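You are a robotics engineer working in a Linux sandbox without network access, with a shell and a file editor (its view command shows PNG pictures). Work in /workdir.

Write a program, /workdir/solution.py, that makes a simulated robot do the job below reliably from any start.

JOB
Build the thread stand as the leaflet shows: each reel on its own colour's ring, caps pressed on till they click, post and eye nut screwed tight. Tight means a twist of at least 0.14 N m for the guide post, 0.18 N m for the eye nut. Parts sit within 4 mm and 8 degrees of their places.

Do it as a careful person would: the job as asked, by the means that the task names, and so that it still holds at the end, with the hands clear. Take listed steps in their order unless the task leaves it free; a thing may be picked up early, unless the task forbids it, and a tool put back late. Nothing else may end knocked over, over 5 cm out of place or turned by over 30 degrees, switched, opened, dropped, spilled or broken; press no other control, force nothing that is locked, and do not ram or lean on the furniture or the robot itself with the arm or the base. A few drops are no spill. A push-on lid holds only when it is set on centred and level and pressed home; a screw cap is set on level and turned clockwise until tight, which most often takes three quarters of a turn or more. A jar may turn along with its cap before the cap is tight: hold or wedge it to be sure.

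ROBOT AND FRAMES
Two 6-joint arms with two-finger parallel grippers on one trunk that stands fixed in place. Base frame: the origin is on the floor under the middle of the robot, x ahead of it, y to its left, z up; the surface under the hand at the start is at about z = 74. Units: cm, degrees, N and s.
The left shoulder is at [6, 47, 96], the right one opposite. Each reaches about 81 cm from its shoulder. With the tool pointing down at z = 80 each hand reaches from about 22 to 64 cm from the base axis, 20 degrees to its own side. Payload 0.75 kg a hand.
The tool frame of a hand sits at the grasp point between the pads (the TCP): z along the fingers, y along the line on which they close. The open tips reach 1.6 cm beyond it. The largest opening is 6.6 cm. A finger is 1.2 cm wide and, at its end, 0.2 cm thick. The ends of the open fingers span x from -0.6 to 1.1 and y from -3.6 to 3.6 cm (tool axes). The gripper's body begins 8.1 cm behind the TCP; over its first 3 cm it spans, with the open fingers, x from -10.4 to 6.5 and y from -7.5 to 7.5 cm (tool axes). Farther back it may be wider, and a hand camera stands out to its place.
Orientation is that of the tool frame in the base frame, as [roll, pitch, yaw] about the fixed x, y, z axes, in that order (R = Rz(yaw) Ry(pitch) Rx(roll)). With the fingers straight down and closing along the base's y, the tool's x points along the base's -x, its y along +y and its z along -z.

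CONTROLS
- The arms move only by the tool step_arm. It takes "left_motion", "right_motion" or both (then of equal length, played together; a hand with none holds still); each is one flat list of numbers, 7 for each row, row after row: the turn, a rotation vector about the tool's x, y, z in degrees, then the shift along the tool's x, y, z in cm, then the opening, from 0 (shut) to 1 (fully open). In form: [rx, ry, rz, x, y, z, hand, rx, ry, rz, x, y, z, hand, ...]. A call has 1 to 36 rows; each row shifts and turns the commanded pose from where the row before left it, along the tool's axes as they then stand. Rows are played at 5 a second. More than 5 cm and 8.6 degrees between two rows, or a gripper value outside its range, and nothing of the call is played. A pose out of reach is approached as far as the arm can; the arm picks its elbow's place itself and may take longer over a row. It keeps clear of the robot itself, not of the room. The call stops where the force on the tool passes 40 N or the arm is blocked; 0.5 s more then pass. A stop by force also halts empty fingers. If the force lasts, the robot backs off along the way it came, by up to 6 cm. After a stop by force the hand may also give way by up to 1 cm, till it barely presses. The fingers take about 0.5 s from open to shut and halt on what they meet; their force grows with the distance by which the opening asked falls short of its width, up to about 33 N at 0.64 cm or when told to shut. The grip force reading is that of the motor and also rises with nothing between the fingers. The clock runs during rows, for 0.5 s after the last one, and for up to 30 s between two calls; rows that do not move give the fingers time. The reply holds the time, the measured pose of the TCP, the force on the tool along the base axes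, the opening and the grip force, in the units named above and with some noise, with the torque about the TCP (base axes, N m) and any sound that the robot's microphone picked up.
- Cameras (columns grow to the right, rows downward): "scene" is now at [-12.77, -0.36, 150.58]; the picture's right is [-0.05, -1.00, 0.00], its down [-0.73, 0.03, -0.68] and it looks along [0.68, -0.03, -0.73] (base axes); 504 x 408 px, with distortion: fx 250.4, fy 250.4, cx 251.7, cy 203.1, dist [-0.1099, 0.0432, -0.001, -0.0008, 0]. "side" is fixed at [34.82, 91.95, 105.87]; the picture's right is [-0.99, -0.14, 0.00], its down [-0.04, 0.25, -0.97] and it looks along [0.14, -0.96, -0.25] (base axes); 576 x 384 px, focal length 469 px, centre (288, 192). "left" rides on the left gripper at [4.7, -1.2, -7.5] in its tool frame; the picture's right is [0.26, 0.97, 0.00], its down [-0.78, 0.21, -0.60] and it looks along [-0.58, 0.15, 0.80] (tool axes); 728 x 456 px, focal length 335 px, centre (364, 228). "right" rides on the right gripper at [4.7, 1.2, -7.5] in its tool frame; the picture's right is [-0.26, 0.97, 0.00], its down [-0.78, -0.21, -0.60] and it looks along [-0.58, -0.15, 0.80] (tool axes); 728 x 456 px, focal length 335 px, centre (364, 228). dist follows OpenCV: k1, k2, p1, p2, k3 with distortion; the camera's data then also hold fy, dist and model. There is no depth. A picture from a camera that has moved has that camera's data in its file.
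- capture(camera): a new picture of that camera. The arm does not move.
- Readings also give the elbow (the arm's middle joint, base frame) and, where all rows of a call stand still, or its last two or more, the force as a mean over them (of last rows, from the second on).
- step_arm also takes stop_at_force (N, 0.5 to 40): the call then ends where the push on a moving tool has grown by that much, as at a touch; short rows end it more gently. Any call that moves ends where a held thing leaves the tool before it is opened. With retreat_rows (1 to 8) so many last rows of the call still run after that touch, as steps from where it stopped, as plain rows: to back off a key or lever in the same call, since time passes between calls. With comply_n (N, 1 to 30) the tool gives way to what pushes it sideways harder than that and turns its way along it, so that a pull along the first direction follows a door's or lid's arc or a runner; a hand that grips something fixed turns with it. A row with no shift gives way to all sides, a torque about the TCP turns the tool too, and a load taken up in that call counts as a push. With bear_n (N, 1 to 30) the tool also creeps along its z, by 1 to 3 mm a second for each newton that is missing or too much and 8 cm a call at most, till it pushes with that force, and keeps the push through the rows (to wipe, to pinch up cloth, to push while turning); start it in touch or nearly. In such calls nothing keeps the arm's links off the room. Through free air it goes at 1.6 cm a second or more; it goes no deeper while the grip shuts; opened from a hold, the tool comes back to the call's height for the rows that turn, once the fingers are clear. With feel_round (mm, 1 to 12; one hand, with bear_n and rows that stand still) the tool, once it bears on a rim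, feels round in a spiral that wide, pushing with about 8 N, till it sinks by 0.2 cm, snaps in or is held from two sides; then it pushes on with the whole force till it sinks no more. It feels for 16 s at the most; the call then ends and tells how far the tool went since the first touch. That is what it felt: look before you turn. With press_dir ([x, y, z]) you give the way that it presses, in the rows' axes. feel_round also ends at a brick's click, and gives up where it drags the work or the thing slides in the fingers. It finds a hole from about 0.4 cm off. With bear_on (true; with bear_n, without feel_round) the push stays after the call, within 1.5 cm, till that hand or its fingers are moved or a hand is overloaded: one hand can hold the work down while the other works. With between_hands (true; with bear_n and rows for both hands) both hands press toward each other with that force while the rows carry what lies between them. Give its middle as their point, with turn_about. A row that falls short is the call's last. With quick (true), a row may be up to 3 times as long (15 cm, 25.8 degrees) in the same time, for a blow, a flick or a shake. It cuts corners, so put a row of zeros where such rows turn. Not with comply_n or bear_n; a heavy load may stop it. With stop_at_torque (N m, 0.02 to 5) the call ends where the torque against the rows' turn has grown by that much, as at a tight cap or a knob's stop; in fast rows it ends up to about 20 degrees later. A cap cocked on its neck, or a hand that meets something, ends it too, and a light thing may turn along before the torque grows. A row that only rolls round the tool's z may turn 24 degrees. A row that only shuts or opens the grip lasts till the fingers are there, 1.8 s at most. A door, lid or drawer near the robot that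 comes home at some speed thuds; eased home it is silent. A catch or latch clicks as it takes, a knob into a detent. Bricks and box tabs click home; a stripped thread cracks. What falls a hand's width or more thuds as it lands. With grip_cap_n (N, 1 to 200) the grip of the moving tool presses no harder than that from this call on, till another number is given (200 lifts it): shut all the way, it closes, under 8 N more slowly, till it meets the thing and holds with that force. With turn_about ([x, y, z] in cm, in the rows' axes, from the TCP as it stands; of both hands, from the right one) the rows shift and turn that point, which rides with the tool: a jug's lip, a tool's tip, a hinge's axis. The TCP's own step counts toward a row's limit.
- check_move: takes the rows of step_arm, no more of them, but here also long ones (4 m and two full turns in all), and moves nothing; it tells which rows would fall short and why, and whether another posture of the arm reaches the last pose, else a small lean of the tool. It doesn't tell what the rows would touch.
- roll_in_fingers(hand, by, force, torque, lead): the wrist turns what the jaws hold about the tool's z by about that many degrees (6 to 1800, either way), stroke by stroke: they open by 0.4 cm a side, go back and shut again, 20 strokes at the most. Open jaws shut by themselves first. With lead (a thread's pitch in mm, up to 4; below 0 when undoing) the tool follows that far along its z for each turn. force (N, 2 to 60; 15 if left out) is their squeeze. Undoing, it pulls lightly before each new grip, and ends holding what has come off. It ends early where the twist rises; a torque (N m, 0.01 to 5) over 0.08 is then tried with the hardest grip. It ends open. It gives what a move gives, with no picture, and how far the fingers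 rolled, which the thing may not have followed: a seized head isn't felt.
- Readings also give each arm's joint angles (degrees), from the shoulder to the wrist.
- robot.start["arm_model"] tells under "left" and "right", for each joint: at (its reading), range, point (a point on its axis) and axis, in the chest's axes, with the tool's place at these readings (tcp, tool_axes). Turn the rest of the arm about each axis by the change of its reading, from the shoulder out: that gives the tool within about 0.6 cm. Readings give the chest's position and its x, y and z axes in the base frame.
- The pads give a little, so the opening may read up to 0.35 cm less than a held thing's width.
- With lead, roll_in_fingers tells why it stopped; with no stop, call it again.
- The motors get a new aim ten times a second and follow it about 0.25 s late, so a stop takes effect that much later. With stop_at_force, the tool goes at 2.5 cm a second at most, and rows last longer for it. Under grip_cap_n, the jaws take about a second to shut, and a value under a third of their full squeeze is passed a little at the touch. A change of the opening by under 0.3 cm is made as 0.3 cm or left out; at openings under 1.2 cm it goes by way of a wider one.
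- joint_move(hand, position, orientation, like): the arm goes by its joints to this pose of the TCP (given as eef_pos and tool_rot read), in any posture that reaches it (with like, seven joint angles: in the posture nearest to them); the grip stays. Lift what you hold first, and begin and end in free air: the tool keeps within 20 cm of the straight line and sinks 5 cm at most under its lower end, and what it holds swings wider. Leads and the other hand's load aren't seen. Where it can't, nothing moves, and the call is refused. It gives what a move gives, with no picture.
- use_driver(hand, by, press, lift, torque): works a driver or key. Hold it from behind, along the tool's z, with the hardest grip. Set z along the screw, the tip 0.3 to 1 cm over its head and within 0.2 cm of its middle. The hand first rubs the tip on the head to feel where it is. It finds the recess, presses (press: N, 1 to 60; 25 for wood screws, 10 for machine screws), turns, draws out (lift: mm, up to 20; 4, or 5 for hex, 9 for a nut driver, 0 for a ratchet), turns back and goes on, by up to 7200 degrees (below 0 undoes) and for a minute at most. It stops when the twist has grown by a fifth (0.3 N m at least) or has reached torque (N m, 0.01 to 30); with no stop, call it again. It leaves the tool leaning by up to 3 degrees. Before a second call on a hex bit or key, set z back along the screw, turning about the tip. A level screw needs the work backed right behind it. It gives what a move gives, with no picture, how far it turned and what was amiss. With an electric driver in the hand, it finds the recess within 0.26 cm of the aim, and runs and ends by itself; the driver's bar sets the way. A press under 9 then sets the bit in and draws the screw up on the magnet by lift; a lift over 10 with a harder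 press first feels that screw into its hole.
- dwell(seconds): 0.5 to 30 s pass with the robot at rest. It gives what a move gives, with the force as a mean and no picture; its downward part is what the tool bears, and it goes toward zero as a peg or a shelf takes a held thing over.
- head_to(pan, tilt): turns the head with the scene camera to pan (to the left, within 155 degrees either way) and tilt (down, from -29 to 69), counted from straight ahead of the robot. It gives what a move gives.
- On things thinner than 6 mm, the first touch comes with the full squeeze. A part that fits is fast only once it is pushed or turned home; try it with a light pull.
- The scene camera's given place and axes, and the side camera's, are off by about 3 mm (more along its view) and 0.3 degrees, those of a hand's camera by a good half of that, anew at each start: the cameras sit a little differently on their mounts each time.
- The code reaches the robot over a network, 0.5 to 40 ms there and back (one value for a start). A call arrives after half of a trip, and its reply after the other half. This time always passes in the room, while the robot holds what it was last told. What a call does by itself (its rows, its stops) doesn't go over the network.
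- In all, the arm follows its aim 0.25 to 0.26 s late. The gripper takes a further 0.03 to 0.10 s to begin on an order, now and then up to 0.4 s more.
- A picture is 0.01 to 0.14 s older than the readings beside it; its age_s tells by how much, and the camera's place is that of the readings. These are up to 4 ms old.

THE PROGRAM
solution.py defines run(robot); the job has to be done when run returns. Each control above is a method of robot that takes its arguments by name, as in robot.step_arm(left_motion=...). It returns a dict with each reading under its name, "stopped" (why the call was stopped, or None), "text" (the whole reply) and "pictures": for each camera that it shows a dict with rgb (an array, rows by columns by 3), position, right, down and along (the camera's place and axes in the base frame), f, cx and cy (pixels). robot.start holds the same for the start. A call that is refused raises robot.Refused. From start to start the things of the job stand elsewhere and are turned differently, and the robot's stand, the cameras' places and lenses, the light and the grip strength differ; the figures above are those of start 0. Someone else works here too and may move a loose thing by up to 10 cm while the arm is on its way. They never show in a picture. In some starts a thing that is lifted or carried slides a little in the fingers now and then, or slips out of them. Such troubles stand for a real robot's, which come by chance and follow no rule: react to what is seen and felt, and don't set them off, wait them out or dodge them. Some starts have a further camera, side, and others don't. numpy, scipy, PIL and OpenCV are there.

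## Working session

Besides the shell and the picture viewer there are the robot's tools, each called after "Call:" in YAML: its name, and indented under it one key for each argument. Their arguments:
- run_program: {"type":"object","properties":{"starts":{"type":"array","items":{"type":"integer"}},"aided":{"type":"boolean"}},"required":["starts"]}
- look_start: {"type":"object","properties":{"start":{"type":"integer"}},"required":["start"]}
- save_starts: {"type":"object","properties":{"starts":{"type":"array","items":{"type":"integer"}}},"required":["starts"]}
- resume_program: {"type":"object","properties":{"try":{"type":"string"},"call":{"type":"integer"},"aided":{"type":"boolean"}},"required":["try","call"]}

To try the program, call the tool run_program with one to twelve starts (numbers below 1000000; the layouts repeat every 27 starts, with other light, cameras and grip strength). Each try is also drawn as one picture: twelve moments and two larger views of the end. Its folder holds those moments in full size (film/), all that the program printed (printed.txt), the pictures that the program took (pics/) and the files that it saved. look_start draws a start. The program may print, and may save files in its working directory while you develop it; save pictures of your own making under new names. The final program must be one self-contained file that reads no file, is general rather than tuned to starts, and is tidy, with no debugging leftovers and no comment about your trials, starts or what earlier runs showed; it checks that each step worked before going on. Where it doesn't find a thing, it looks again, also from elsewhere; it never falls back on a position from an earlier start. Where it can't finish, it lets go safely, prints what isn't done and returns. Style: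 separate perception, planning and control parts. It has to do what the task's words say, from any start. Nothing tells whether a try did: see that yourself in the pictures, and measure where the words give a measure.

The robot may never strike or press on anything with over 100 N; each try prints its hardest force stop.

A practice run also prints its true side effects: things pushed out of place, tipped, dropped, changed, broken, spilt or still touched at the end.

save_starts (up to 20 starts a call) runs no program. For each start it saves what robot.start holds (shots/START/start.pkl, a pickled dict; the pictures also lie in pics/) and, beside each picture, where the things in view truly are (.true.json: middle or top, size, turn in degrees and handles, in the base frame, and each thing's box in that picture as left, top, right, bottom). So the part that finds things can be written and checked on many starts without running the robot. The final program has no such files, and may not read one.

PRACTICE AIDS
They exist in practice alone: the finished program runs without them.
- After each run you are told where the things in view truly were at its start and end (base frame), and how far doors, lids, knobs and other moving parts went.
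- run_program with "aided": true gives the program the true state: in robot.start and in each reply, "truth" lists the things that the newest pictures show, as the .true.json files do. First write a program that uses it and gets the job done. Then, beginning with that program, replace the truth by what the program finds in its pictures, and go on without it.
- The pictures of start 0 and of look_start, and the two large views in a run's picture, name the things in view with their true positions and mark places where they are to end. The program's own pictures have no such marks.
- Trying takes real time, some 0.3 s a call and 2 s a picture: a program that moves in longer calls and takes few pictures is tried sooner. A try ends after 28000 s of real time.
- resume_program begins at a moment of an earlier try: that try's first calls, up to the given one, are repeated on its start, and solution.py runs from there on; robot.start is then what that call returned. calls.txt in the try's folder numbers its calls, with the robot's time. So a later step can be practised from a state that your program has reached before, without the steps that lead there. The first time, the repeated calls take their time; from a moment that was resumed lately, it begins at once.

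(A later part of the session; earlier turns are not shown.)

```bash
cd /workdir; cat src/r_build.py src/s_main.py; cat dev/build.py dev/harness.py
```

```text
class Builder(Mover):
    """Puts the parts into their seats."""

    PLAY = {SPINDLE: 0.3, REEL: 0.5, CAP: 0.4, POST: 0.82, DISC: 0.35, NUT: 0.68}   # how high a part may stay when it is in
    SEARCH = 0.11 * np.array([(0, 0), (0, 0), (1, 0), (-1, 0), (0, 1), (0, -1), (1, 1), (-1, -1), (1, -1), (-1, 1),
                              (2, 0), (-2, 0), (0, 2), (0, -2)])
    SCREW_HOLD = {POST: 11.6, NUT: 0.45}    # the fingertips' height over the part's lower end
    SCREW_AXIS = np.array([0.45, 0, 1.5])   # the point of the tool that stays on the screw's axis
    STROKE = np.radians(150)                # how far the wrist turns to either side
    TIGHT = {POST: 0.14, NUT: 0.18}         # N m
    FREE = 0.06                             # the most twist that a part needs while it runs freely

    def sight_seat(self, hand, seat, views):
        """Take a picture, and find in it the seat and the part that is to go there."""
        views.append(hand.look())
        self.check_held(hand, views[-1])
        self.refit_base(views[-2:])
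        if seat.host:
            host = copy.copy(seat.host.part)
            screens = self.bench.screens(seat.host.part) + self.carried(views[-1])
            fit = Fit(host, views[-2:], screens, [0.1, 0.1, 0.03, 0.02, 0.02, 0.001], (6, 4, 3, 2))
            if fit.support > 0.4:
                seat.host.part = host

    def push_in(self, hand, seat, touches):
        """Lower the held part from just over the seat's mouth.  True if it went in.  A nut
        goes in only a little, which shows against the heights of earlier `touches`."""
        tip, mouth = hand.held.along(0), seat.mouth()[2]
        hand.peck(tip, mouth - 0.6)
        touches.append(hand.place(Gripper.PAD)[2])
        if seat.shape is NUT:
            return touches[-1] < max(touches) - 0.12
        if hand.place(tip)[2] > mouth - 0.12:
            return False
        if seat.shape is CAP:
            return self.click_on(hand, seat, self.PLAY[CAP] + 0.03 * (len(touches) - 1))
        hand.bear(tip, mouth - seat.depth, seat.push, 0.8 if seat.shape is REEL else 0.35)
        p, R = hand.pose()
        hand.relax()
        if seat.push > 10 and not hand.clicked:
            self.check_held(hand, hand.look())
        return hand.clicked or (p + R @ hand.held.along(0))[2] < mouth - seat.depth + self.PLAY[seat.shape]

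    def click_on(self, hand, seat, play):
        """Press a cap on, with the whole force only once it has slipped to within `play` of home."""
        tip, home = hand.held.along(0), seat.mouth()[2] - seat.depth
        if hand.place(tip)[2] > home + play:
            hand.bear(tip, home, 4, 0.35)
        for _ in range(2):
            if hand.place(tip)[2] < home + play and not hand.clicked:
                hand.bear(tip, home, seat.push, 0.35)
                hand.relax()
        return hand.clicked

    def start_thread(self, hand):
        """Turn the part as it is held, as far as the hand can, and try it with a light
        pull.  False if that brings it off again."""
        tip = hand.held.along(0)
        room = self.room(*[part for part in self.bench.mounted() if part.shape in (POST, DISC)])
        path = hand.chain.solve(*turning(hand.pose()[1], tip, hand.place(tip), np.radians(200), 0.1))
        good = (hand.chain.slack(path) > 0.02) & (room.clearance(hand.chain, path, hand.width, 0.8) > 0.3)
        path = path[np.logical_and.accumulate(good)]
        if len(path) < 6:
            return True
        hand.follow(path, free=False, press=2)
        height = hand.place(tip)[2]
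        hand.peck(tip, height + 0.8)
        return hand.place(tip)[2] < height + 0.4

    def enter(self, hand, seat, q):
        """Get the held part into its seat, feeling round the place where that is seen."""
        R = hand.chain.pose(q)[1]
        hand.held = Part(seat.shape, hand.held.at, hand.held.axis * np.sign((R @ hand.held.axis)[2]), seat.kind)

        def over(shift):
            return tool_for(hand.held, seat.filled(seat.depth).placed(shift, np.eye(3)), R)

        p, R = over(0.4 * UP)
        room, views, touches = self.room(), [], []
        back = standoff(hand.chain, room, room, hand.chain.solve(p, R), hand.width, 2.2, hand.held)
        self.move(hand, hand.chain.solve(p + back, R))
        self.sight_seat(hand, seat, views)
        hand.clicked, seat.unsure, seat.pressed, seat.twists = False, True, False, []
        taken = hand.held
        for ahead, aside in [(0, 0.55)] * (seat.shape is NUT) + list(self.SEARCH):
            dip = hand.dip(hand.held.along(0))
            hand.line(*over(-0.4 * dip), 1.0)
            self.sight_seat(hand, seat, views)
            if angle_between(hand.held.axis, taken.axis) > 0.3:
                raise Trouble(f"the {seat.shape.name} has turned in the fingers")
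            toward = unit((seat.mouth() - views[-1].at) * [1, 1, 0])
            p, R = over(ahead * toward + aside * np.cross(UP, toward) - 0.4 * dip)
            if hand.trim(p, R, hand.held.along(0), 0.15 if seat.shape is REEL or aside > 0.5 else 0.05, 0.22, dip):
                seat.pressed = self.push_in(hand, seat, touches) and (seat.shape not in self.TIGHT or self.start_thread(hand))
            if seat.pressed:
                return
            hand.relax()
            hand.line(hand.pose()[0] + (seat.mouth()[2] + 1.0 - hand.place(hand.held.along(0))[2]) * UP, step=0.6)
        raise Trouble(f"the {seat.shape.name} won't go in")

    def inspect(self, seat, views=()):
        """Note what the pictures show in a seat, taking more of them if need be.  A part
        that isn't in as it should be counts as loose.  True if it is in."""
        def lift(fit):
            return fit.thing.at[2] - seat.filled().at[2]

        def is_there(fit):
            return fit.clear and (seat.pressed or fit.support > 0.55)

        def is_in(fit):
            return is_there(fit) and (seat.pressed and seat.shape in self.TIGHT or lift(fit) < self.PLAY[seat.shape])

        def look_again():
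            views = self.look_at(seat.filled().along(seat.shape.length), 2, (16, 20), 0.6)
            if not views:
                raise Trouble(f"no hand can get a look at the {seat}")
            return views

        fit = seen_in(seat, views) if views else None
        if not (fit and is_in(fit)):
            views = look_again()
            steady = self.follow_base(views)
            fit = seen_in(seat, views)
            if not is_there(fit) and (seat.pressed or not steady):
                self.relocate_base()
                fit = seen_in(seat, look_again())
        if seat.part:
            self.bench.lost.append(seat.part)
        seat.part, seat.unsure = None, False
        if is_in(fit) and (seat.pressed or seat.shape is not CAP):
            seat.part = seat.filled(max(0.0, lift(fit)) * (seat.shape in self.TIGHT))
            seat.done = seat.shape not in self.TIGHT
            self.bench.settle()
        elif is_there(fit):
            self.bench.add(fit.thing)
        return bool(seat.part)

    def insert(self, hand, seat, q):
        self.enter(hand, seat, q)
        self.let_go(hand)
        if not self.inspect(seat, [hand.look()]):
            raise Trouble(f"the {seat} isn't seen in its place")

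    def enough(self, seat):
        """The twist at which the next go at a part counts as having made it tight; the more
        goes there have been, the smaller is the margin asked for."""
        return self.TIGHT[seat.shape] + max(0.02, 0.08 - 0.03 * len(seat.twists))

    def tighten(self, hand, seat, idle):
        """Turn on with the whole grip, a little at a time, till the twist is well over the
        least or the fingers have slid over one of the part's ridges.  Gives the highest twist."""
        hand.grip(0)
        peak = 0
        for count in range(12):
            hand.turn(self.SCREW_AXIS, np.radians(3))
            twist = hand.twist() - idle
            if twist > peak:
                peak = max(peak, hand.twist(3) - idle)
            if peak > (self.enough(seat) if twist < peak - 0.04 else self.TIGHT[seat.shape] + 0.1):
                break
            if hand.goal[5] > self.STROKE + 0.25 or count > 5 and peak < self.FREE:
                break
        return peak

    def stroke(self, hand, shape, idle, press):
        """One turn of the wrist with a grip that slips before it strains the thread.  `idle`
        gathers the twists read while the part runs freely.  True if it stops doing so."""
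        if all(abs(hand.grip(0, 20) - 2 * shape.radius) > 0.35 for _ in range(2)):
            raise Trouble(f"the fingers missed the {shape.name}")
        while hand.goal[5] < self.STROKE - 0.1:
            hand.turn(self.SCREW_AXIS, min(np.radians(44), self.STROKE - hand.goal[5]), 0.015, press)
            if hand.twist() - np.median(idle) > self.FREE:
                return True
            idle.append(hand.twist())
        return False

    def screw_pose(self, hand, seat, roll):
        """The tool pose that has the fingers round the part in a seat, with the wrist at this roll."""
        R = tool_rot(math.atan2(*(seat.mouth() - hand.chain.shoulder)[1::-1]) - roll, 0.0)
        return seat.part.along(self.SCREW_HOLD[seat.shape]) - R @ self.SCREW_AXIS, R

    def screw_way(self, hand, seat):
        """Joint vectors that bring the fingers down round the part in a seat."""
        return rising(hand.chain, hand.joints_for(*self.screw_pose(hand, seat, 0)), 4, 1.2)[::-1]

    def drive(self, hand, seat):
        """Run the part down its thread, stroke by stroke, and have a go at tightening it."""
        idle = []
        for count in range(14):
            roll = -0.3 if seat.twists else -self.STROKE - 0.1
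            hand.turn(self.SCREW_AXIS, roll - 0.05 - hand.goal[5])
            if not hand.trim(*self.screw_pose(hand, seat, roll), self.SCREW_AXIS, 0.08, 0.15):
                hand.peck(self.SCREW_AXIS, seat.part.along(self.SCREW_HOLD[seat.shape])[2])
            hand.turn(self.SCREW_AXIS, 0.1)
            if not idle:
                idle.append(max(0.08, hand.twist(3)))
            if seat.twists or self.stroke(hand, seat.shape, idle, 0 if count else 2):
                peak = self.tighten(hand, seat, np.median(idle))
                seat.twists = seat.twists + [peak] if peak > self.FREE else []
            if seat.twists:
                return
            hand.grip(opening_for(seat.shape))
            seat.part.at[2] = max(seat.filled().at[2], seat.part.at[2] - 0.08)
        raise Trouble(f"the {seat} doesn't get tight")

    def screw(self, seat):
        """Have a go at screwing home a part that has been started on its thread."""
        if len(seat.twists) > 7:
            raise Trouble(f"the fingers slip on the {seat} before it is tight")
        hand = min(self.hands, key=lambda hand: np.linalg.norm(seat.mouth() - hand.chain.shoulder))
        hand.opening = opening_for(seat.shape)
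        self.move(hand, self.screw_way(hand, seat)[0])
        view = hand.look()
        self.refit_base([view])
        fit = seen_in(seat, [view])
        if fit.clear:
            seat.part = Part(seat.shape, [*fit.thing.at[:2], seat.part.at[2]], UP, seat.kind)
        elif self.inspect(seat):
            self.move(hand, self.screw_way(hand, seat)[0])
        else:
            raise Trouble(f"the {seat} has come off")
        hand.follow(self.screw_way(hand, seat))
        enough = self.enough(seat)
        try:
            self.drive(hand, seat)
        finally:
            hand.relax()
            hand.grip(opening_for(seat.shape))
            self.draw_back(hand, seat.part)
        if not self.inspect(seat, [hand.look()]) or seat.part.at[2] > seat.filled().at[2] + 0.35:
            seat.twists = []
            raise Trouble(f"the {seat} sticks before it is home")
        seat.part = seat.filled()
        seat.done = max(seat.twists) > enough

    def install(self, seat):
        """One stage of the work on a seat.  True once that is done."""
        parts = [part for part in self.bench.loose if part.kind == seat.kind]
        if seat.done:
            return True
        if seat.part:
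            self.screw(seat)
        elif parts or self.laden():
            ready = self.carry(parts, seat)
            if ready:
                self.insert(ready[0], seat, ready[1])
        else:
            self.hunt()
            if all(part.kind != seat.kind for part in self.bench.loose) and not self.inspect(seat):
                raise Trouble(f"no {seat.shape.name} is to be found")
        return seat.done


class Job(Builder):
    """Goes through the leaflet's steps and deals with what goes wrong."""

    PATIENCE = 10   # setbacks that are borne at one seat
    SHIFT = 3600    # seconds after which no more work is begun

    def recover(self):
        """Get the hands clear, and find out how things stand after a setback."""
        unsure = [seat for seat in self.bench.seats if seat.unsure]
        for hand in self.hands:
            hand.relax()
            if hand.held and unsure and hand.clicked:
                unsure[0].pressed = True
                self.let_go(hand)
            elif hand.held and not hand.has_part():
                self.let_go(hand)
            elif not self.is_parked(hand):
                hand.follow(rising(hand.chain, hand.goal, 3))
        for seat in unsure:
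            if self.laden():
                self.carry([])
            self.inspect(seat)
        if not self.laden():
            self.trace()

    def persist(self, stage, *arguments, until=SHIFT):
        """Repeat a stage of work till it says that it is done."""
        setbacks, upset = 0, False
        while max(hand.reply["time"] for hand in self.hands) < until:
            try:
                if upset:
                    self.recover()
                upset = False
                if stage(*arguments):
                    return
            except Trouble as trouble:
                setbacks, upset = setbacks + 1, True
                if setbacks > self.PATIENCE:
                    raise
                print(f"Setback: {trouble}.")
        raise Trouble("the work takes too long")

    def build(self):
        self.find_bench()
        self.persist(self.survey)
        for seat in self.bench.seats:
            if seat.shape not in (DISC, NUT):
                self.persist(self.bring_base_near)
            self.persist(self.install, seat)

    def leave(self):
        """Set down what is still held, and take the hands away."""
        hand = self.laden()
        if hand:
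            q, rest = Relay(self.chains, self.bench, hand.held).then(hand.chain, hand.held)
            self.set_down(hand, rest, q)
        self.park(*self.hands)
        return True


def run(robot):
    job = Job(robot)
    try:
        job.build()
    except Trouble as trouble:
        print(f"Giving up: {trouble}.")
    if job.bench is None:
        print("Not done: the whole stand.")
        return
    try:
        job.persist(job.leave, until=np.inf)
    except Trouble as trouble:
        print(f"The hands aren't clear: {trouble}.")
    undone = [str(seat) for seat in job.bench.seats if not seat.done]
    print("Not done: " + ", ".join(undone) + "." if undone else "The thread stand is built.")
import glob
open('/workdir/solution.py','w').write(''.join(open(f).read() for f in sorted(glob.glob('/workdir/src/[a-z]_*.py'))))
exec(open('/workdir/dev/lib.py').read())
import traceback,time,resource
T0=time.time(); TRUTH=[]; SEEN={}
class Rec:
    def __init__(s,robot): s.r=robot; s.start=robot.start; s.Refused=robot.Refused; s.n=0; s.truth=None; s.time=0; s.log=[]; s.limit=1e9
    wall=1e9; job=None
    def watch(s,truth):
        TRUTH.append((s.n,s.time,truth))
        for t in truth:
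            if not isinstance(t,dict) or 'centre' not in t: continue
            c=np.array(t['centre']); old=SEEN.setdefault(t['name'],[])
            if all(np.linalg.norm(c-o)>0.8 for o in old):
                old.append(c); near=bool(s.job) and any(np.linalg.norm(h.pose()[0]-c)<10 and h.held for h in s.job.hands)
                if not near and s.job and len(s.job.album)>8 and s.job.bench.base.inside(c)<0 and all(np.linalg.norm(p.at-c)>0.8 for p in s.job.bench.loose+s.job.bench.lost): log('      TRUTH #%d'%s.n,t['name'],c.tolist(),t.get('tilt'))
    def __getattr__(s,n):
        def f(**k):
            r=getattr(s.r,n)(**k); s.n+=1
            if n!='capture':
                s.time=r['time']
                x=[l for l in r['text'].split('\n') if not l.startswith(('left_','right_','chest','head','time','left joints','right joints'))]
                if x or r['stopped']: log('   #%d'%s.n,n,r['stopped'],str(x)[:200])
                if s.time>getattr(s,'limit'): raise SystemExit('time limit')
                if time.time()-T0>s.wall: raise SystemExit('wall limit')
            elif r.get('truth'):
                try: s.watch(r['truth'])
                except Exception as e: log('watch',repr(e))
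            if n!='capture' and r.get('truth') and TRUTH[-1:] and r['truth']!=TRUTH[-1][2] or n!='capture' and r.get('truth') and not TRUTH:
                try: s.watch(r['truth'])
                except Exception as e: log('watch',repr(e))
            return r
        return f
def fmt(v): return '['+' '.join('%.2f'%x for x in v)+']'
def dump(w,name):
    r=w.robot; w.robot=None
    for h in w.hands: h.robot=None; h.reply={k:v for k,v in h.reply.items() if k not in('pictures','truth')}
    al=w.album; w.album=[]
    def plain(o):
        if isinstance(o,Shape): return ('shape',o.name)
        if isinstance(o,type) and o.__module__ not in('numpy','builtins') or isinstance(o,type) and o.__name__ in globals(): return ('class',o.__name__)
    class P(pickle.Pickler):
        def persistent_id(s,o): return plain(o)
    P(open(name,'wb')).dump((r.n,{k:v for k,v in w.__dict__.items() if not callable(v)}))
    w.robot=r; w.album=al
    for h in w.hands: h.robot=r
def undump(name,r,cls):
    class U(pickle.Unpickler):
        def persistent_load(s,i): return globals()[i[1].upper()] if i[0]=='shape' else globals().get(i[1]) or getattr(np.random,i[1])
    n,d=U(open(name,'rb')).load(); w=cls.__new__(cls); w.__dict__.update(d); w.robot=r
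    for h in w.hands:
        h.robot=r
        if 'aim' in h.__dict__: h.command=h.chain.ideal_pose(h.__dict__.pop('aim'))
    if r: r.n=n
    return w
SHOTS=[]
def shot(view,things,solids,text,**k):
    SHOTS.append(overlay(view,things,solids,size=260,text=text,**k))
def flush():
    for i in range(0,len(SHOTS),30): sheet(SHOTS[i:i+30],6,'sheet%d.jpg'%(i//30))
def instrument(r):
    g=globals()
    def wrap(cls,name,before=None,after=None):
        f=getattr(cls,name)
        def h(self,*a,**k):
            if before: before(self,*a)
            out=f(self,*a,**k)
            if after: after(self,out,*a)
            return out
        setattr(cls,name,h)
    def lean(c,q): return int(deg(math.acos(min(1,-c.pose(q)[1][2,2]))))
    def pitch(h): return int(deg(math.atan2(-h.axis[0],-h.axis[2])))
    T=lambda:'#%d t%d'%(r.n,r.time); S={}
    def parts(ps): return [(p.kind,p.at.round(1).tolist(),int(deg(math.acos(np.clip(p.axis[2],-1,1))))) for p in ps]
    wrap(Scout,'find_bench',lambda s:setattr(r,'job',s))
    wrap(Scout,'relocate_base',None,lambda s,o:log(T(),'relocated',fmt(s.bench.base.at),'%.1f'%deg(s.bench.base.yaw)))
    wrap(Mover,'take',lambda s,h,p,hold,q,room:log(T(),'take',p.kind,h.side,fmt(p.at),fmt(p.axis),'lean',lean(h.chain,q),'pitch',pitch(hold),'hold',fmt(hold.at)),
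         lambda s,o,h,*a:log('    held',fmt(h.held.at),pitch(h.held),'w',h.width))
    wrap(Mover,'set_down',lambda s,h,rest,q:log(T(),'set_down',fmt(rest.at),fmt(rest.axis),'lean',lean(h.chain,q)),lambda s,o,*a:log('    left',parts(s.bench.loose[-1:])))
    wrap(Scout,'study',lambda s,p:S.update(l=list(s.bench.loose)),lambda s,o,p:log(T(),'study',fmt(p),len(o),'+',parts([x for x in s.bench.loose if x not in S['l']]),'-',parts([x for x in S['l'] if x not in s.bench.loose]),'missing',s.bench.missing()))
    wrap(Scout,'survey',None,lambda s,o:(log(T(),'surveyed'),dump(s,'surveyed.pkl')))
    wrap(Mover,'haul',lambda s,st:log(T(),'haul',fmt(s.bench.base.at),[fmt(x) for x in st]),lambda s,o,st:log('    base',fmt(s.bench.base.at)))
    wrap(Builder,'install',lambda s,seat:dump(s,'at_%d.pkl'%r.n))
    wrap(Builder,'enter',lambda s,h,seat,q:(S.update(n=0),log(T(),'enter',seat,'lean',lean(h.chain,q))),lambda s,o,h,seat,q:STAT.append((seat.shape.name[:3],S['n'])))
    wrap(Builder,'screw',lambda s,seat:log(T(),'screw',seat,'lift %.2f'%(seat.part.at[2]-seat.filled().at[2])))
    wrap(Builder,'stroke',lambda s,h,sh,f,pr:(S.update(sh=sh),log('   ',T(),'stroke',fmt(h.place(s.SCREW_AXIS)),'idle %.2f'%np.median(f),end='')),lambda s,o,h,*a:log(' ->',o,'j6 %.0f'%deg(h.q[5]),'w',h.width))
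    wrap(Hand,'twist',None,lambda s,o,*a:(a or S.get('tw')!=r.n) and (S.update(tw=r.n),log(' %s%.2f'%('*'*bool(a),o)+(yaw() if S.get('tight') else ''),end='')))
    def yaw():
        d={x['name']:x for x in TRUTH[-1][2]} if TRUTH else {}
        try: return '/%d'%((d['eye nut']['yaw']-d['guide post']['yaw'] if S.get('sh') is NUT else d['guide post']['yaw']-d['thread stand base']['yaw'])%360)
        except Exception: return ''
    wrap(Builder,'tighten',lambda s,h,l,idle:(S.update(tight=1),log('    TIGHTEN idle %.2f'%idle,end='')),lambda s,o,h,*a:(S.update(tight=0),log(' peak %.2f grip %.0f'%(o,h.reply[h.side+'_gripper_force']))))
    def threaded(s,o,h): log('      thread',o,'j6 %.0f -> %.0f'%(S['j6'],deg(h.q[5])),'pull %.2f'%(h.pose()[0][2]-S.get('z0',0)))
    wrap(Builder,'start_thread',lambda s,h:S.update(j6=deg(h.q[5])),threaded)
    wrap(Hand,'peck',lambda h,*a:S.update(z0=h.pose()[0][2]))
    def undo(s):
        seat=s.bench.seats[-1]; h=s.hands[1]; h.opening=opening_for(NUT); S.update(tight=1,sh=NUT)
        s.move(h,h.joints_for(*s.screw_pose(h,seat,0,4))); fit=seen_in(seat,[h.look()]); seat.part.at[:2]=fit.thing.at[:2]
        h.line(*s.screw_pose(h,seat,0),1.2); h.trim(*s.screw_pose(h,seat,0),s.SCREW_AXIS,0.08,0.15); log('UNDO',end=''); h.turn(s.SCREW_AXIS,-0.1); h.twist(4); h.grip(0)
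        for k in range(36):
            h.turn(s.SCREW_AXIS,-rad(1 if k<14 else 2.5)); h.twist()
        log(''); h.relax(); h.grip(4); s.draw_back(h,seat.part)
    if UNDO: wrap(Job,'build',None,lambda s,o:undo(s))
    wrap(Job,'recover',lambda s:log(T(),'recover',[(h.side,h.width,h.held and h.held.kind) for h in s.hands]))
    wrap(Hand,'trim',None,lambda s,o,*a:o or log('      trim failed',T()))
    def rel(h,seat):
        e=h.place(h.held.along(0))-seat.mouth(); ra=unit((seat.mouth()-h.chain.shoulder)*[1,1,0]); return 'r %.2f t %.2f z %.2f'%(e@ra,e@np.cross(UP,ra),e[2])
    wrap(Builder,'push_in',lambda s,h,seat,rim:(S.update(seat=seat,n=S.get('n',0)+1),log('   ',T(),'hover',rel(h,seat),end='')),lambda s,o,h,seat,rim:(log(' | end',rel(h,seat),o,'sunk %.2f'%(max(rim)-rim[-1]) if rim else ''),S.update(seat=None)))
    wrap(Hand,'peck',None,lambda h,o,*a:S.get('seat') and log(' | peck',rel(h,S['seat']),end=''))
    wrap(Hand,'bear',None,lambda h,o,*a:log(' | bear',rel(h,S['seat']),'Fz %.0f'%h.force[2],end=''))
    def sighted(s,o,h,seat,views):
        if len(views)==2: shot(views[-1],[h.held.placed(*views[-1].chain.pose(views[-1].q)),seat.host.part if seat.host else s.bench.base],[],'#%d %s'%(r.n,seat.kind),centre=seat.mouth(),w=int(3*335/np.linalg.norm(seat.mouth()-views[-1].at)))
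    wrap(Builder,'sight_seat',None,sighted)
    hi=g['held_in']
    def held_in(view,held,*a):
        out=hi(view,held,*a); d=out.at-held.at
        if np.abs(d).max()>0.15 or out is held or angle_between(out.axis,held.axis)>0.07: log('      in hand',T(),'UNSEEN' if out is held else 'moved',fmt(d),'%.1f deg'%deg(angle_between(out.axis,held.axis))); shot(view,[out.placed(*view.chain.pose(view.q))],[],'#%d held'%r.n)
        return out
    g['held_in']=held_in
    fu=g['follow_up']
    def follow_up(part,views,bench,*a):
        out=fu(part,views,bench,*a)
        if not a and (not out.clear or np.linalg.norm(part.at-out.thing.at)>0.45): log('      follow_up',part.kind,'%.2f/%d'%(out.support,out.count),fmt(out.thing.at-part.at)); shot(views[-1],[out.thing],bench.screens(part),'#%d follow %.2f'%(r.n,out.support))
        return out
    g['follow_up']=follow_up
    si=g['seen_in']
    def seen_in(seat,views):
        out=si(seat,views); log('    seen',seat,'%.2f/%d'%(out.support,out.count),fmt(out.thing.at-seat.filled().at),'%.1f'%deg(angle_between(out.thing.axis,UP)))
        if out.support<0.55 or not out.clear: shot(views[-1],[out.thing],seat.bench.screens(seat.part),'#%d seen %.2f'%(r.n,out.support))
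        return out
    g['seen_in']=seen_in
STAT=[]; LOG=[]; UNDO=False
def log(*a,end='\n'): LOG.append(' '.join(map(str,a))+end)
def devrun(robot,body=None,limit=2200,wall=5400):
    import builtins
    r=Rec(robot); r.limit=robot.start['time']+limit; r.wall=wall; instrument(r)
    def both(*a): builtins.print('#%d t%d'%(r.n,r.time),' '.join(map(str,a))[:330]); log('!!!',*a)
    globals()['print']=both
    try: (body or REAL)(r)
    except BaseException: (log(traceback.format_exc()),both(traceback.format_exc()[-300:]))
    flush(); open('log.txt','w').write(''.join(LOG)); pickle.dump(TRUTH,open('truth.pkl','wb')); both('tries',''.join('%s%d'%(x[0][0],x[1]) for x in STAT),'wall %d cpu %d rss %d'%(time.time()-T0,time.process_time(),resource.getrusage(0).ru_maxrss/1000))
REAL=run
import json
from PIL import Image
def loadview(f,C,width=4):
    p={k:(np.array(v) if isinstance(v,list) else v) for k,v in json.load(open(f)).items()}; p['rgb']=np.array(Image.open(f[:-4]+'png').convert('RGB')); side=f[:-5].split('_')[-1]
    if side not in C: return View(p,p['position'],picture_axes(p))
    c=C[side]; R=picture_axes(p)@c.eye_rot.T; return HandView(p,c,c.ideal_joints(p['position']-R@c.eye_at,R),width)
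```

```bash
cd /workdir; cat src/g_loose.py
```

```text
# Each kind of part: its shape, its tone against the felt (brightness, red over green and
# blue over green, all as logarithms), and how much that varies.
KINDS = {
    "spindle": (SPINDLE, (-0.1, 0.17, -0.3), (0.45, 0.08, 0.14)),
    "green": (REEL, (-1.6, -0.9, -1.1), (0.7, 0.4, 0.45)),
    "blue": (REEL, (-1.6, -0.55, 1.0), (0.7, 0.35, 0.4)),
    "silver": (REEL, (-0.95, -0.1, 0.12), (0.36, 0.1, 0.1)),
    "teal": (REEL, (-1.6, -1.6, 0.18), (0.7, 0.7, 0.25)),
    "cap": (CAP, (0.45, -0.03, 0.07), (0.2, 0.07, 0.09)),
    "post": (POST, (-0.6, -0.15, 0.25), (0.7, 0.12, 0.14)),
    "disc": (DISC, (-0.55, 0.9, 0.0), (0.5, 0.35, 0.25)),
    "nut": (NUT, (-0.8, 0.27, -0.75), (0.6, 0.14, 0.27)),
}
WOOD_TONE = np.array([-0.22, 0.18, -0.22])
TONE_AXES = np.array([[1 / 3, 1, 0], [1 / 3, -1, -1], [1 / 3, 0, 1]])

# The tilts of its axis, in degrees, at which a shape rests on a flat floor and against an edge.
TILTS = {SPINDLE: ((0, 90), (80, 100)), REEL: ((0, 90), (70,)), CAP: ((0, 90), (20, 38)),
         POST: ((0, 88), (80, 96)), DISC: ((0,), (15, 30)), NUT: ((0, 90, 115), (25, 70))}
STEADY = {SPINDLE: (0, 90), REEL: (0, 90, 180), CAP: (0, 90, 180), POST: (0, 88), DISC: (0, 90, 180), NUT: (0,)}


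def likely_axes(shape, on_edge):
    """The ways in which a loose part may lie."""
    flat, leaning = TILTS[shape]
    step = min(20, 60 / shape.length)
    axes = [UP]
    for tilt in flat[1:] + leaning * on_edge:
        turn = 180 if tilt == 90 and shape in (REEL, CAP) else 360
        axes += list((rot_z(np.radians(np.arange(0, turn, step))) @ rot_y(np.radians(tilt)))[..., 2])
    return axes


class Search(Plan):
    """Looks for loose parts in a region of a picture."""

    def __init__(self, view, bench, centre, half, cell, on_base=False):
        super().__init__(view, centre, half, (Bench.BASE_TOP if on_base else Bench.FELT) + 1, cell)
        self.bench, self.on_base = bench, on_base
        self.colours = np.exp(self.tone)
        pixels = view.project(self.points)
        self.seen = np.all((pixels > 2) & (pixels < np.array(view.rgb.shape[1::-1]) - 3), -1)
        for solid in view.own:
            self.seen &= ~self.cover(solid.dots(1.0), 0.6)
        self.clear = self.seen & bench.may_hold(self.points)
        for solid in bench.screens():
            covered = self.seen & self.cover(solid.dots(1.0) if isinstance(solid, Part) else solid.corners)
            self.clear &= ~covered
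            self.seen[covered] = ~solid.hides(self.points[covered], view.at)
        tone = self.tone @ TONE_AXES
        ground = tone - WOOD_TONE * (bench.mat.inside(view.on_level(pixels, Bench.FELT)) < 0)[..., None]
        felt = np.median(ground[self.clear], 0) if self.clear.any() else np.zeros(3)
        light = np.clip(128 + 100 * (ground[..., 0] - felt[0]) * self.clear, 0, 255).astype(np.uint8)
        light = (cv2.medianBlur(light, 2 * int(4 / cell) + 1) - 128.0) / 100
        felt = felt + light[..., None] * [1, 0, 0]
        self.tone = tone - felt
        self.headroom = np.log(263) - felt[..., 0]
        self.ground = np.abs((ground - felt) / [0.3, 0.1, 0.12]).max(-1) < 1

    @functools.lru_cache(16)
    def paint(self, kind):
        """How well each cell has the kind's colour, from 0 to 1."""
        _, tone, spread = KINDS[kind]
        off = (self.tone - tone) / spread
        if kind == "cap":
            off[..., 0] = np.minimum(self.tone[..., 0] / np.clip(self.headroom / 0.8, 0.3, 1) - tone[0], 0) / spread[0]
        return (np.exp(-0.5 * np.square(np.square(off).sum(-1) / 2.2)) * self.seen).astype(np.float32)

    def edges(self):
        """For each of eight directions, where an edge runs that way."""
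        colours = cv2.GaussianBlur(self.colours, (0, 0), 0.7)
        down, right = np.gradient(colours, axis=(0, 1))
        maps = []
        for c, s, _ in level(np.arange(8) * np.pi / 8):
            sharp = np.linalg.norm(c * right - s * down, axis=2) - 1.5 * np.linalg.norm(c * down + s * right, axis=2)
            sharp = np.maximum(sharp, 0) / (4 + 0.02 * colours.mean(2))
            maps.append(np.where(self.seen, cv2.dilate(sharp / (sharp + 1), np.ones((3, 3))), 0.3))
        return np.array(maps, np.float32)

    def spots(self, kind, most=6):
        """Places with the kind's colour and bare ground round them, the likeliest first."""
        shape = KINDS[kind][0]
        r = np.linalg.norm(self.kernel(4.5), axis=-1)
        paint = self.paint(kind) * self.clear
        score = self.contrast(paint, r < 0.85 * shape.radius, (r > 3.3) & (r < 4.5))
        bare = cv2.blur((self.ground | ~self.clear).astype(np.float32), r.shape)
        score *= np.clip(bare / 0.6, 0, 1) ** 2
        spots = []
        while len(spots) < most and score.max() > 0.12:
            value, at = self.peak(score)
            apart = np.linalg.norm(self.points - at, axis=-1)
            blob = paint * (apart < max(shape.radius, shape.length / 2) + 0.6)
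            spots.append((value, np.tensordot(blob, self.points, 2) / blob.sum()))
            score[apart < max(2.2 * shape.radius, shape.length / 2)] = 0
        return spots

    def guesses(self, kind, near, reach):
        """Slide the part, lying in each likely way, to where its lines and its colour
        agree best with the picture, at most `reach` from a place.  The best come first."""
        shape, n = KINDS[kind][0], int(reach / self.cell)
        layers = np.pad(np.vstack([self.edges, [self.paint(kind)]]), ((0, 0), (n, n), (n, n)))
        windows = sliding_window_view(layers, (2 * n + 1,) * 2, (1, 2))
        on_edge = not self.on_base and abs(self.bench.mat.inside(near)) < reach + max(shape.radius, shape.length / 2)
        flat = Bench.BASE_TOP if self.on_base else Bench.FELT if self.bench.mat.inside(near) > 0 else Bench.TABLE
        found = []
        for axis, spin in itertools.product(likely_axes(shape, int(on_edge)), (0, np.pi / 2) if shape.ring else (0,)):
            part = Part(shape, near, axis, kind)
            part.rot = part.rot @ rot_z(spin)
            part.at[2] = part.resting(Bench.FELT - 0.4 if on_edge else flat)
            points, tangents = part.lines(self.view.at, 0.3)
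            ahead = self.cells(points + 0.01 * tangents) - self.cells(points)
            ways = np.round(np.arctan2(ahead[:, 1], ahead[:, 0]) * 8 / np.pi).astype(int) % 8
            lines, skin = (np.clip(np.round(self.cells(p)).astype(int), 0, np.array(self.seen.shape) - 1).T
                           for p in (points, part.dots(0.8)))
            score = windows[(ways, *lines)].mean(0) * (0.3 + np.minimum(windows[(8, *skin)].mean(0), 0.6))
            shift = np.subtract(np.unravel_index(score.argmax(), score.shape), n) * self.cell
            ray = part.at + np.r_[shift, 0] - self.view.at
            if on_edge:
                floor = Bench.TABLE if self.bench.mat.inside(self.view.at + ray) < -0.5 else Bench.FELT
                ray *= (part.resting(floor) - self.view.at[2]) / ray[2]
            part.at = self.view.at + ray
            found.append((score.max(), part))
        return [part for _, part in sorted(found, key=lambda entry: -entry[0])]

    def match(self, part):
        """How well a part's outline agrees with the patch of its colour, from 0 to 1."""
        paint = self.paint(part.kind)
        inside = self.cover(part.dots(0.4)) & self.seen
        near = self.cover(part.dots(0.4), 1.0)
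        total, stray = paint[inside].sum(), paint[near & ~inside & self.clear].sum()
        return min(1, total / (0.3 * inside.sum() + 1)) * (0.4 + 0.6 * total / (total + stray + 1))


def hollow(cap, views):
    """How much darker the middle of a cap's face is than the rest of it, for the face
    that the views show best, and whether that is the cap's top."""
    view = max(views, key=lambda v: abs(unit(v.at - cap.at) @ cap.axis))
    top = (view.at - cap.at) @ cap.axis > 0
    height = CAP.length / 2 * (1 if top else -1)
    middle, rim = (view.sample(view.project(cap.at + circle(r, height, 16)[0] @ cap.rot.T)).mean(1) for r in (0.17, 0.75))
    return 1 - np.percentile(middle, 30) / np.median(rim), top


def colour_of(reel, views):
    """Which of the four colours a reel's thread has."""
    tones = []
    for view in views:
        facing = unit(np.cross(reel.axis, np.cross(view.at - reel.at, reel.axis)))
        points = reel.at + np.linspace(-1.9, 1.9, 9)[:, None] * reel.axis + REEL.radius * facing
        tones += list(np.log(view.sample(view.project(points[:, None]))[view.shows(points), 0] + 8) @ TONE_AXES)
    hue = np.median(tones, 0)[1:] if tones else np.zeros(2)
    return min(Base.COLOURS, key=lambda kind: np.linalg.norm((hue - KINDS[kind][1][1:]) / np.sqrt(KINDS[kind][2][1:])))


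def rested(part, bench, eye):
    """The part at rest on a flat floor, moved there along the line of sight; None if it
    seems to be propped on something."""
    tilt = angle_between(part.axis, UP)
    steady = min(np.radians(STEADY[part.shape]), key=lambda other: abs(other - tilt))
    floors = np.unique(bench.floor(part.dots(1.0)))
    if part.shape is NUT and tilt > 0.8:
        steady = tilt
    flat = Part(part.shape, part.at, (rot_z(math.atan2(*part.axis[1::-1])) @ rot_y(steady))[:, 2], part.kind)
    sink = min(part.at[2] - flat.resting(floors), key=abs)
    if abs(sink) > 1.2 or len(floors) > 1 and (abs(steady - tilt) > 0.12 or abs(sink) > 0.3):
        return None
    flat.at -= sink * (eye - part.at) / (eye - part.at)[2]
    return flat


def follow_up(part, views, bench, spread=0.4):
    """The fit of a part that should be about where it was.  It is taken to rest on a flat
    floor unless the pictures clearly show otherwise."""
    screens = bench.screens(part)
    best = Fit(copy.copy(part), views, screens, [spread, spread, 0.25, 0.08, 0.08, 0.08], (12, 8, 5, 3, 2))
    least = best.support - 0.12
    for start in (part, best.thing):
        flat = rested(start, bench, views[-1].at)
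        if flat:
            tilt = 0.08 if flat.shape is NUT and flat.axis[2] < 0.9 else 0.002
            Fit(flat, views, screens, [spread, spread, 0.02, tilt, tilt, 0.1], (12, 8, 5))
            fit = Fit(flat, views, screens, [0.1, 0.1, 0.1, tilt, tilt, 0.05], (3, 2))
            if fit.support > least:
                best, least = fit, fit.support + 0.02
    return best


def identify(kind, views, bench, near, reach, on_base=False):
    """How well, from 0 to 1, a part of this kind explains what the pictures show near a place, and that part."""
    half = reach + 3.2 + KINDS[kind][0].length / 2
    searches = [Search(view, bench, near[:2], (half, half), 0.1, on_base) for view in views]

    def scored(fit):
        return fit.support * np.mean([s.match(fit.thing) for s in searches]) * min(1, fit.count / 40), fit.thing

    options = []
    for search in searches:
        for part in search.guesses(kind, near, reach)[:4]:
            Fit(part, [search.view], bench.screens(), [0.3, 0.3, 0.2, 0.15, 0.15, 0.15], (5, 3))
            options.append(scored(Fit(part, views, bench.screens(), [0.5, 0.5, 0.5, 0.2, 0.2, 0.2], (10, 6, 4, 3, 2))))
    score, part = scored(follow_up(max(options, key=lambda option: option[0])[1], views, bench, 0.2))
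    if part.shape is CAP:
        darker, top = hollow(part, views)
        if top == (darker > 0.1):
            part = Part(CAP, part.at, -part.axis, kind)
    sunk = part.resting(bench.floor(part.dots(1.0)).min()) - part.at[2] > 0.5
    printed = any(sheet.gap(part.at) < 0.3 for sheet in bench.leaflet)
    return 0 if sunk or printed or part.shape is REEL and colour_of(part, views) != kind else score, part


def strips(shape, feet, axes, views, screens):
    """For each way that a slender part might stand, how clearly a strip of its width
    stands out there in the pictures, from 0 to 1."""
    heights = np.linspace(0.22, 0.78, 9) * shape.length
    radii = np.interp(heights - shape.length / 2, *shape.outline[1:-1].T[::-1])
    middles = feet[:, None] + heights[:, None] * axes[:, None]
    total, count = 0, 3
    for view in views:
        across = unit(np.cross(axes[:, None], middles - view.at))
        blur = 1.5 * np.linalg.norm(middles - view.at, axis=-1) / view.focal + 0.12
        tones = [np.log(view.sample(view.project(middles + sign * (radii + out * blur)[..., None] * across)) + 8)
                 for sign in (1, -1) for out in (1, -1)]
        steps = np.minimum(*(np.linalg.norm(tones[k] - tones[k + 1], axis=-1) for k in (0, 2)))
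        alike = np.linalg.norm(tones[0] - tones[2], axis=-1)
        shown = view.shows(middles.reshape(-1, 3), screens).reshape(steps.shape)
        total += (shown * np.tanh(steps / (0.15 + 0.3 * alike))).sum(1)
        count += shown.sum(1)
    return total / count


def find_standing(shape, views, bench, foot, reach):
    """The best fit of a slender part that stands upright near a place or leans on its foot there."""
    x, y = grid(*[np.arange(-reach, reach, 0.25)] * 2)
    upright = np.c_[foot[0] + x, foot[1] + y, 0 * x]
    upright[:, 2] = bench.floor(upright)
    x, y = grid(*[np.arange(-0.4, 0.41, 0.02)] * 2)
    feet = np.vstack([upright, np.tile(foot, (len(x), 1))])
    axes = np.vstack([np.tile(UP, (len(upright), 1)), unit(np.c_[x, y, 1 + 0 * x])])
    scores, fits = strips(shape, feet, axes, views, bench.screens()), []
    middles = feet + shape.length / 2 * axes
    for _ in range(4):
        best = scores.argmax()
        fits.append(follow_up(Part(shape, middles[best], axes[best], shape.name), views, bench))
        scores[np.linalg.norm(middles - middles[best], axis=1) < 1] = 0
    return max(fits, key=lambda fit: fit.support * fit.clear)


def seen_in(seat, views):
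    """The best fit of a part in a seat, be it home or not."""
    screens, home, fits = seat.bench.screens(seat.part), seat.filled().at[2], []
    for aside in (np.zeros(3), *circle(0.2, 0, 4)[0]):
        for lift in np.arange(0, min(seat.depth, 1.5), 0.4):
            part = seat.filled(lift).placed(aside, np.eye(3))
            fits.append(Fit(part, views, screens, [0.15, 0.15, 0.2, 0.02, 0.02, 0.001], (8, 5, 3, 2)))
        if max(fit.support for fit in fits) > 0.66:
            break
    return max(fits, key=lambda fit: fit.support - 0.1 * abs(fit.thing.at[2] - home))


def held_in(view, held, doubt):
    """Where a part is between the fingers, in the tool frame.  It is taken to be within
    `doubt` of where it was, unless the picture clearly shows that it has slid."""
    p, R = view.chain.pose(view.q)

    def fit(x, z, pitch, spread, reaches):
        part = Part(held.shape, Gripper.PAD + [x, 0, z] + rot_y(pitch) @ (held.at - Gripper.PAD),
                    rot_y(pitch) @ held.axis, held.kind).placed(p, R)
        return Fit(part, [view], [], spread * np.array([1, 0.5, 1, 0.2, 0.25, 0.2]), reaches, R)

    best = fit(0, 0, 0, doubt, (8, 5, 3, 2) if doubt > 0.1 else (3, 2))
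    least = best.support + 0.08
    for start in itertools.product((0, -0.4, 0.4), (0, -0.4, 0.4), (0, -0.2, 0.2)):
        other = fit(*start, 0.25, (12, 8, 5, 3, 2))
        if other.support > least:
            best, least = other, other.support + 0.03
        if best.support > 0.55:
            break
    return best.thing.placed(-R.T @ p, R.T) if best.support > 0.3 else held
```

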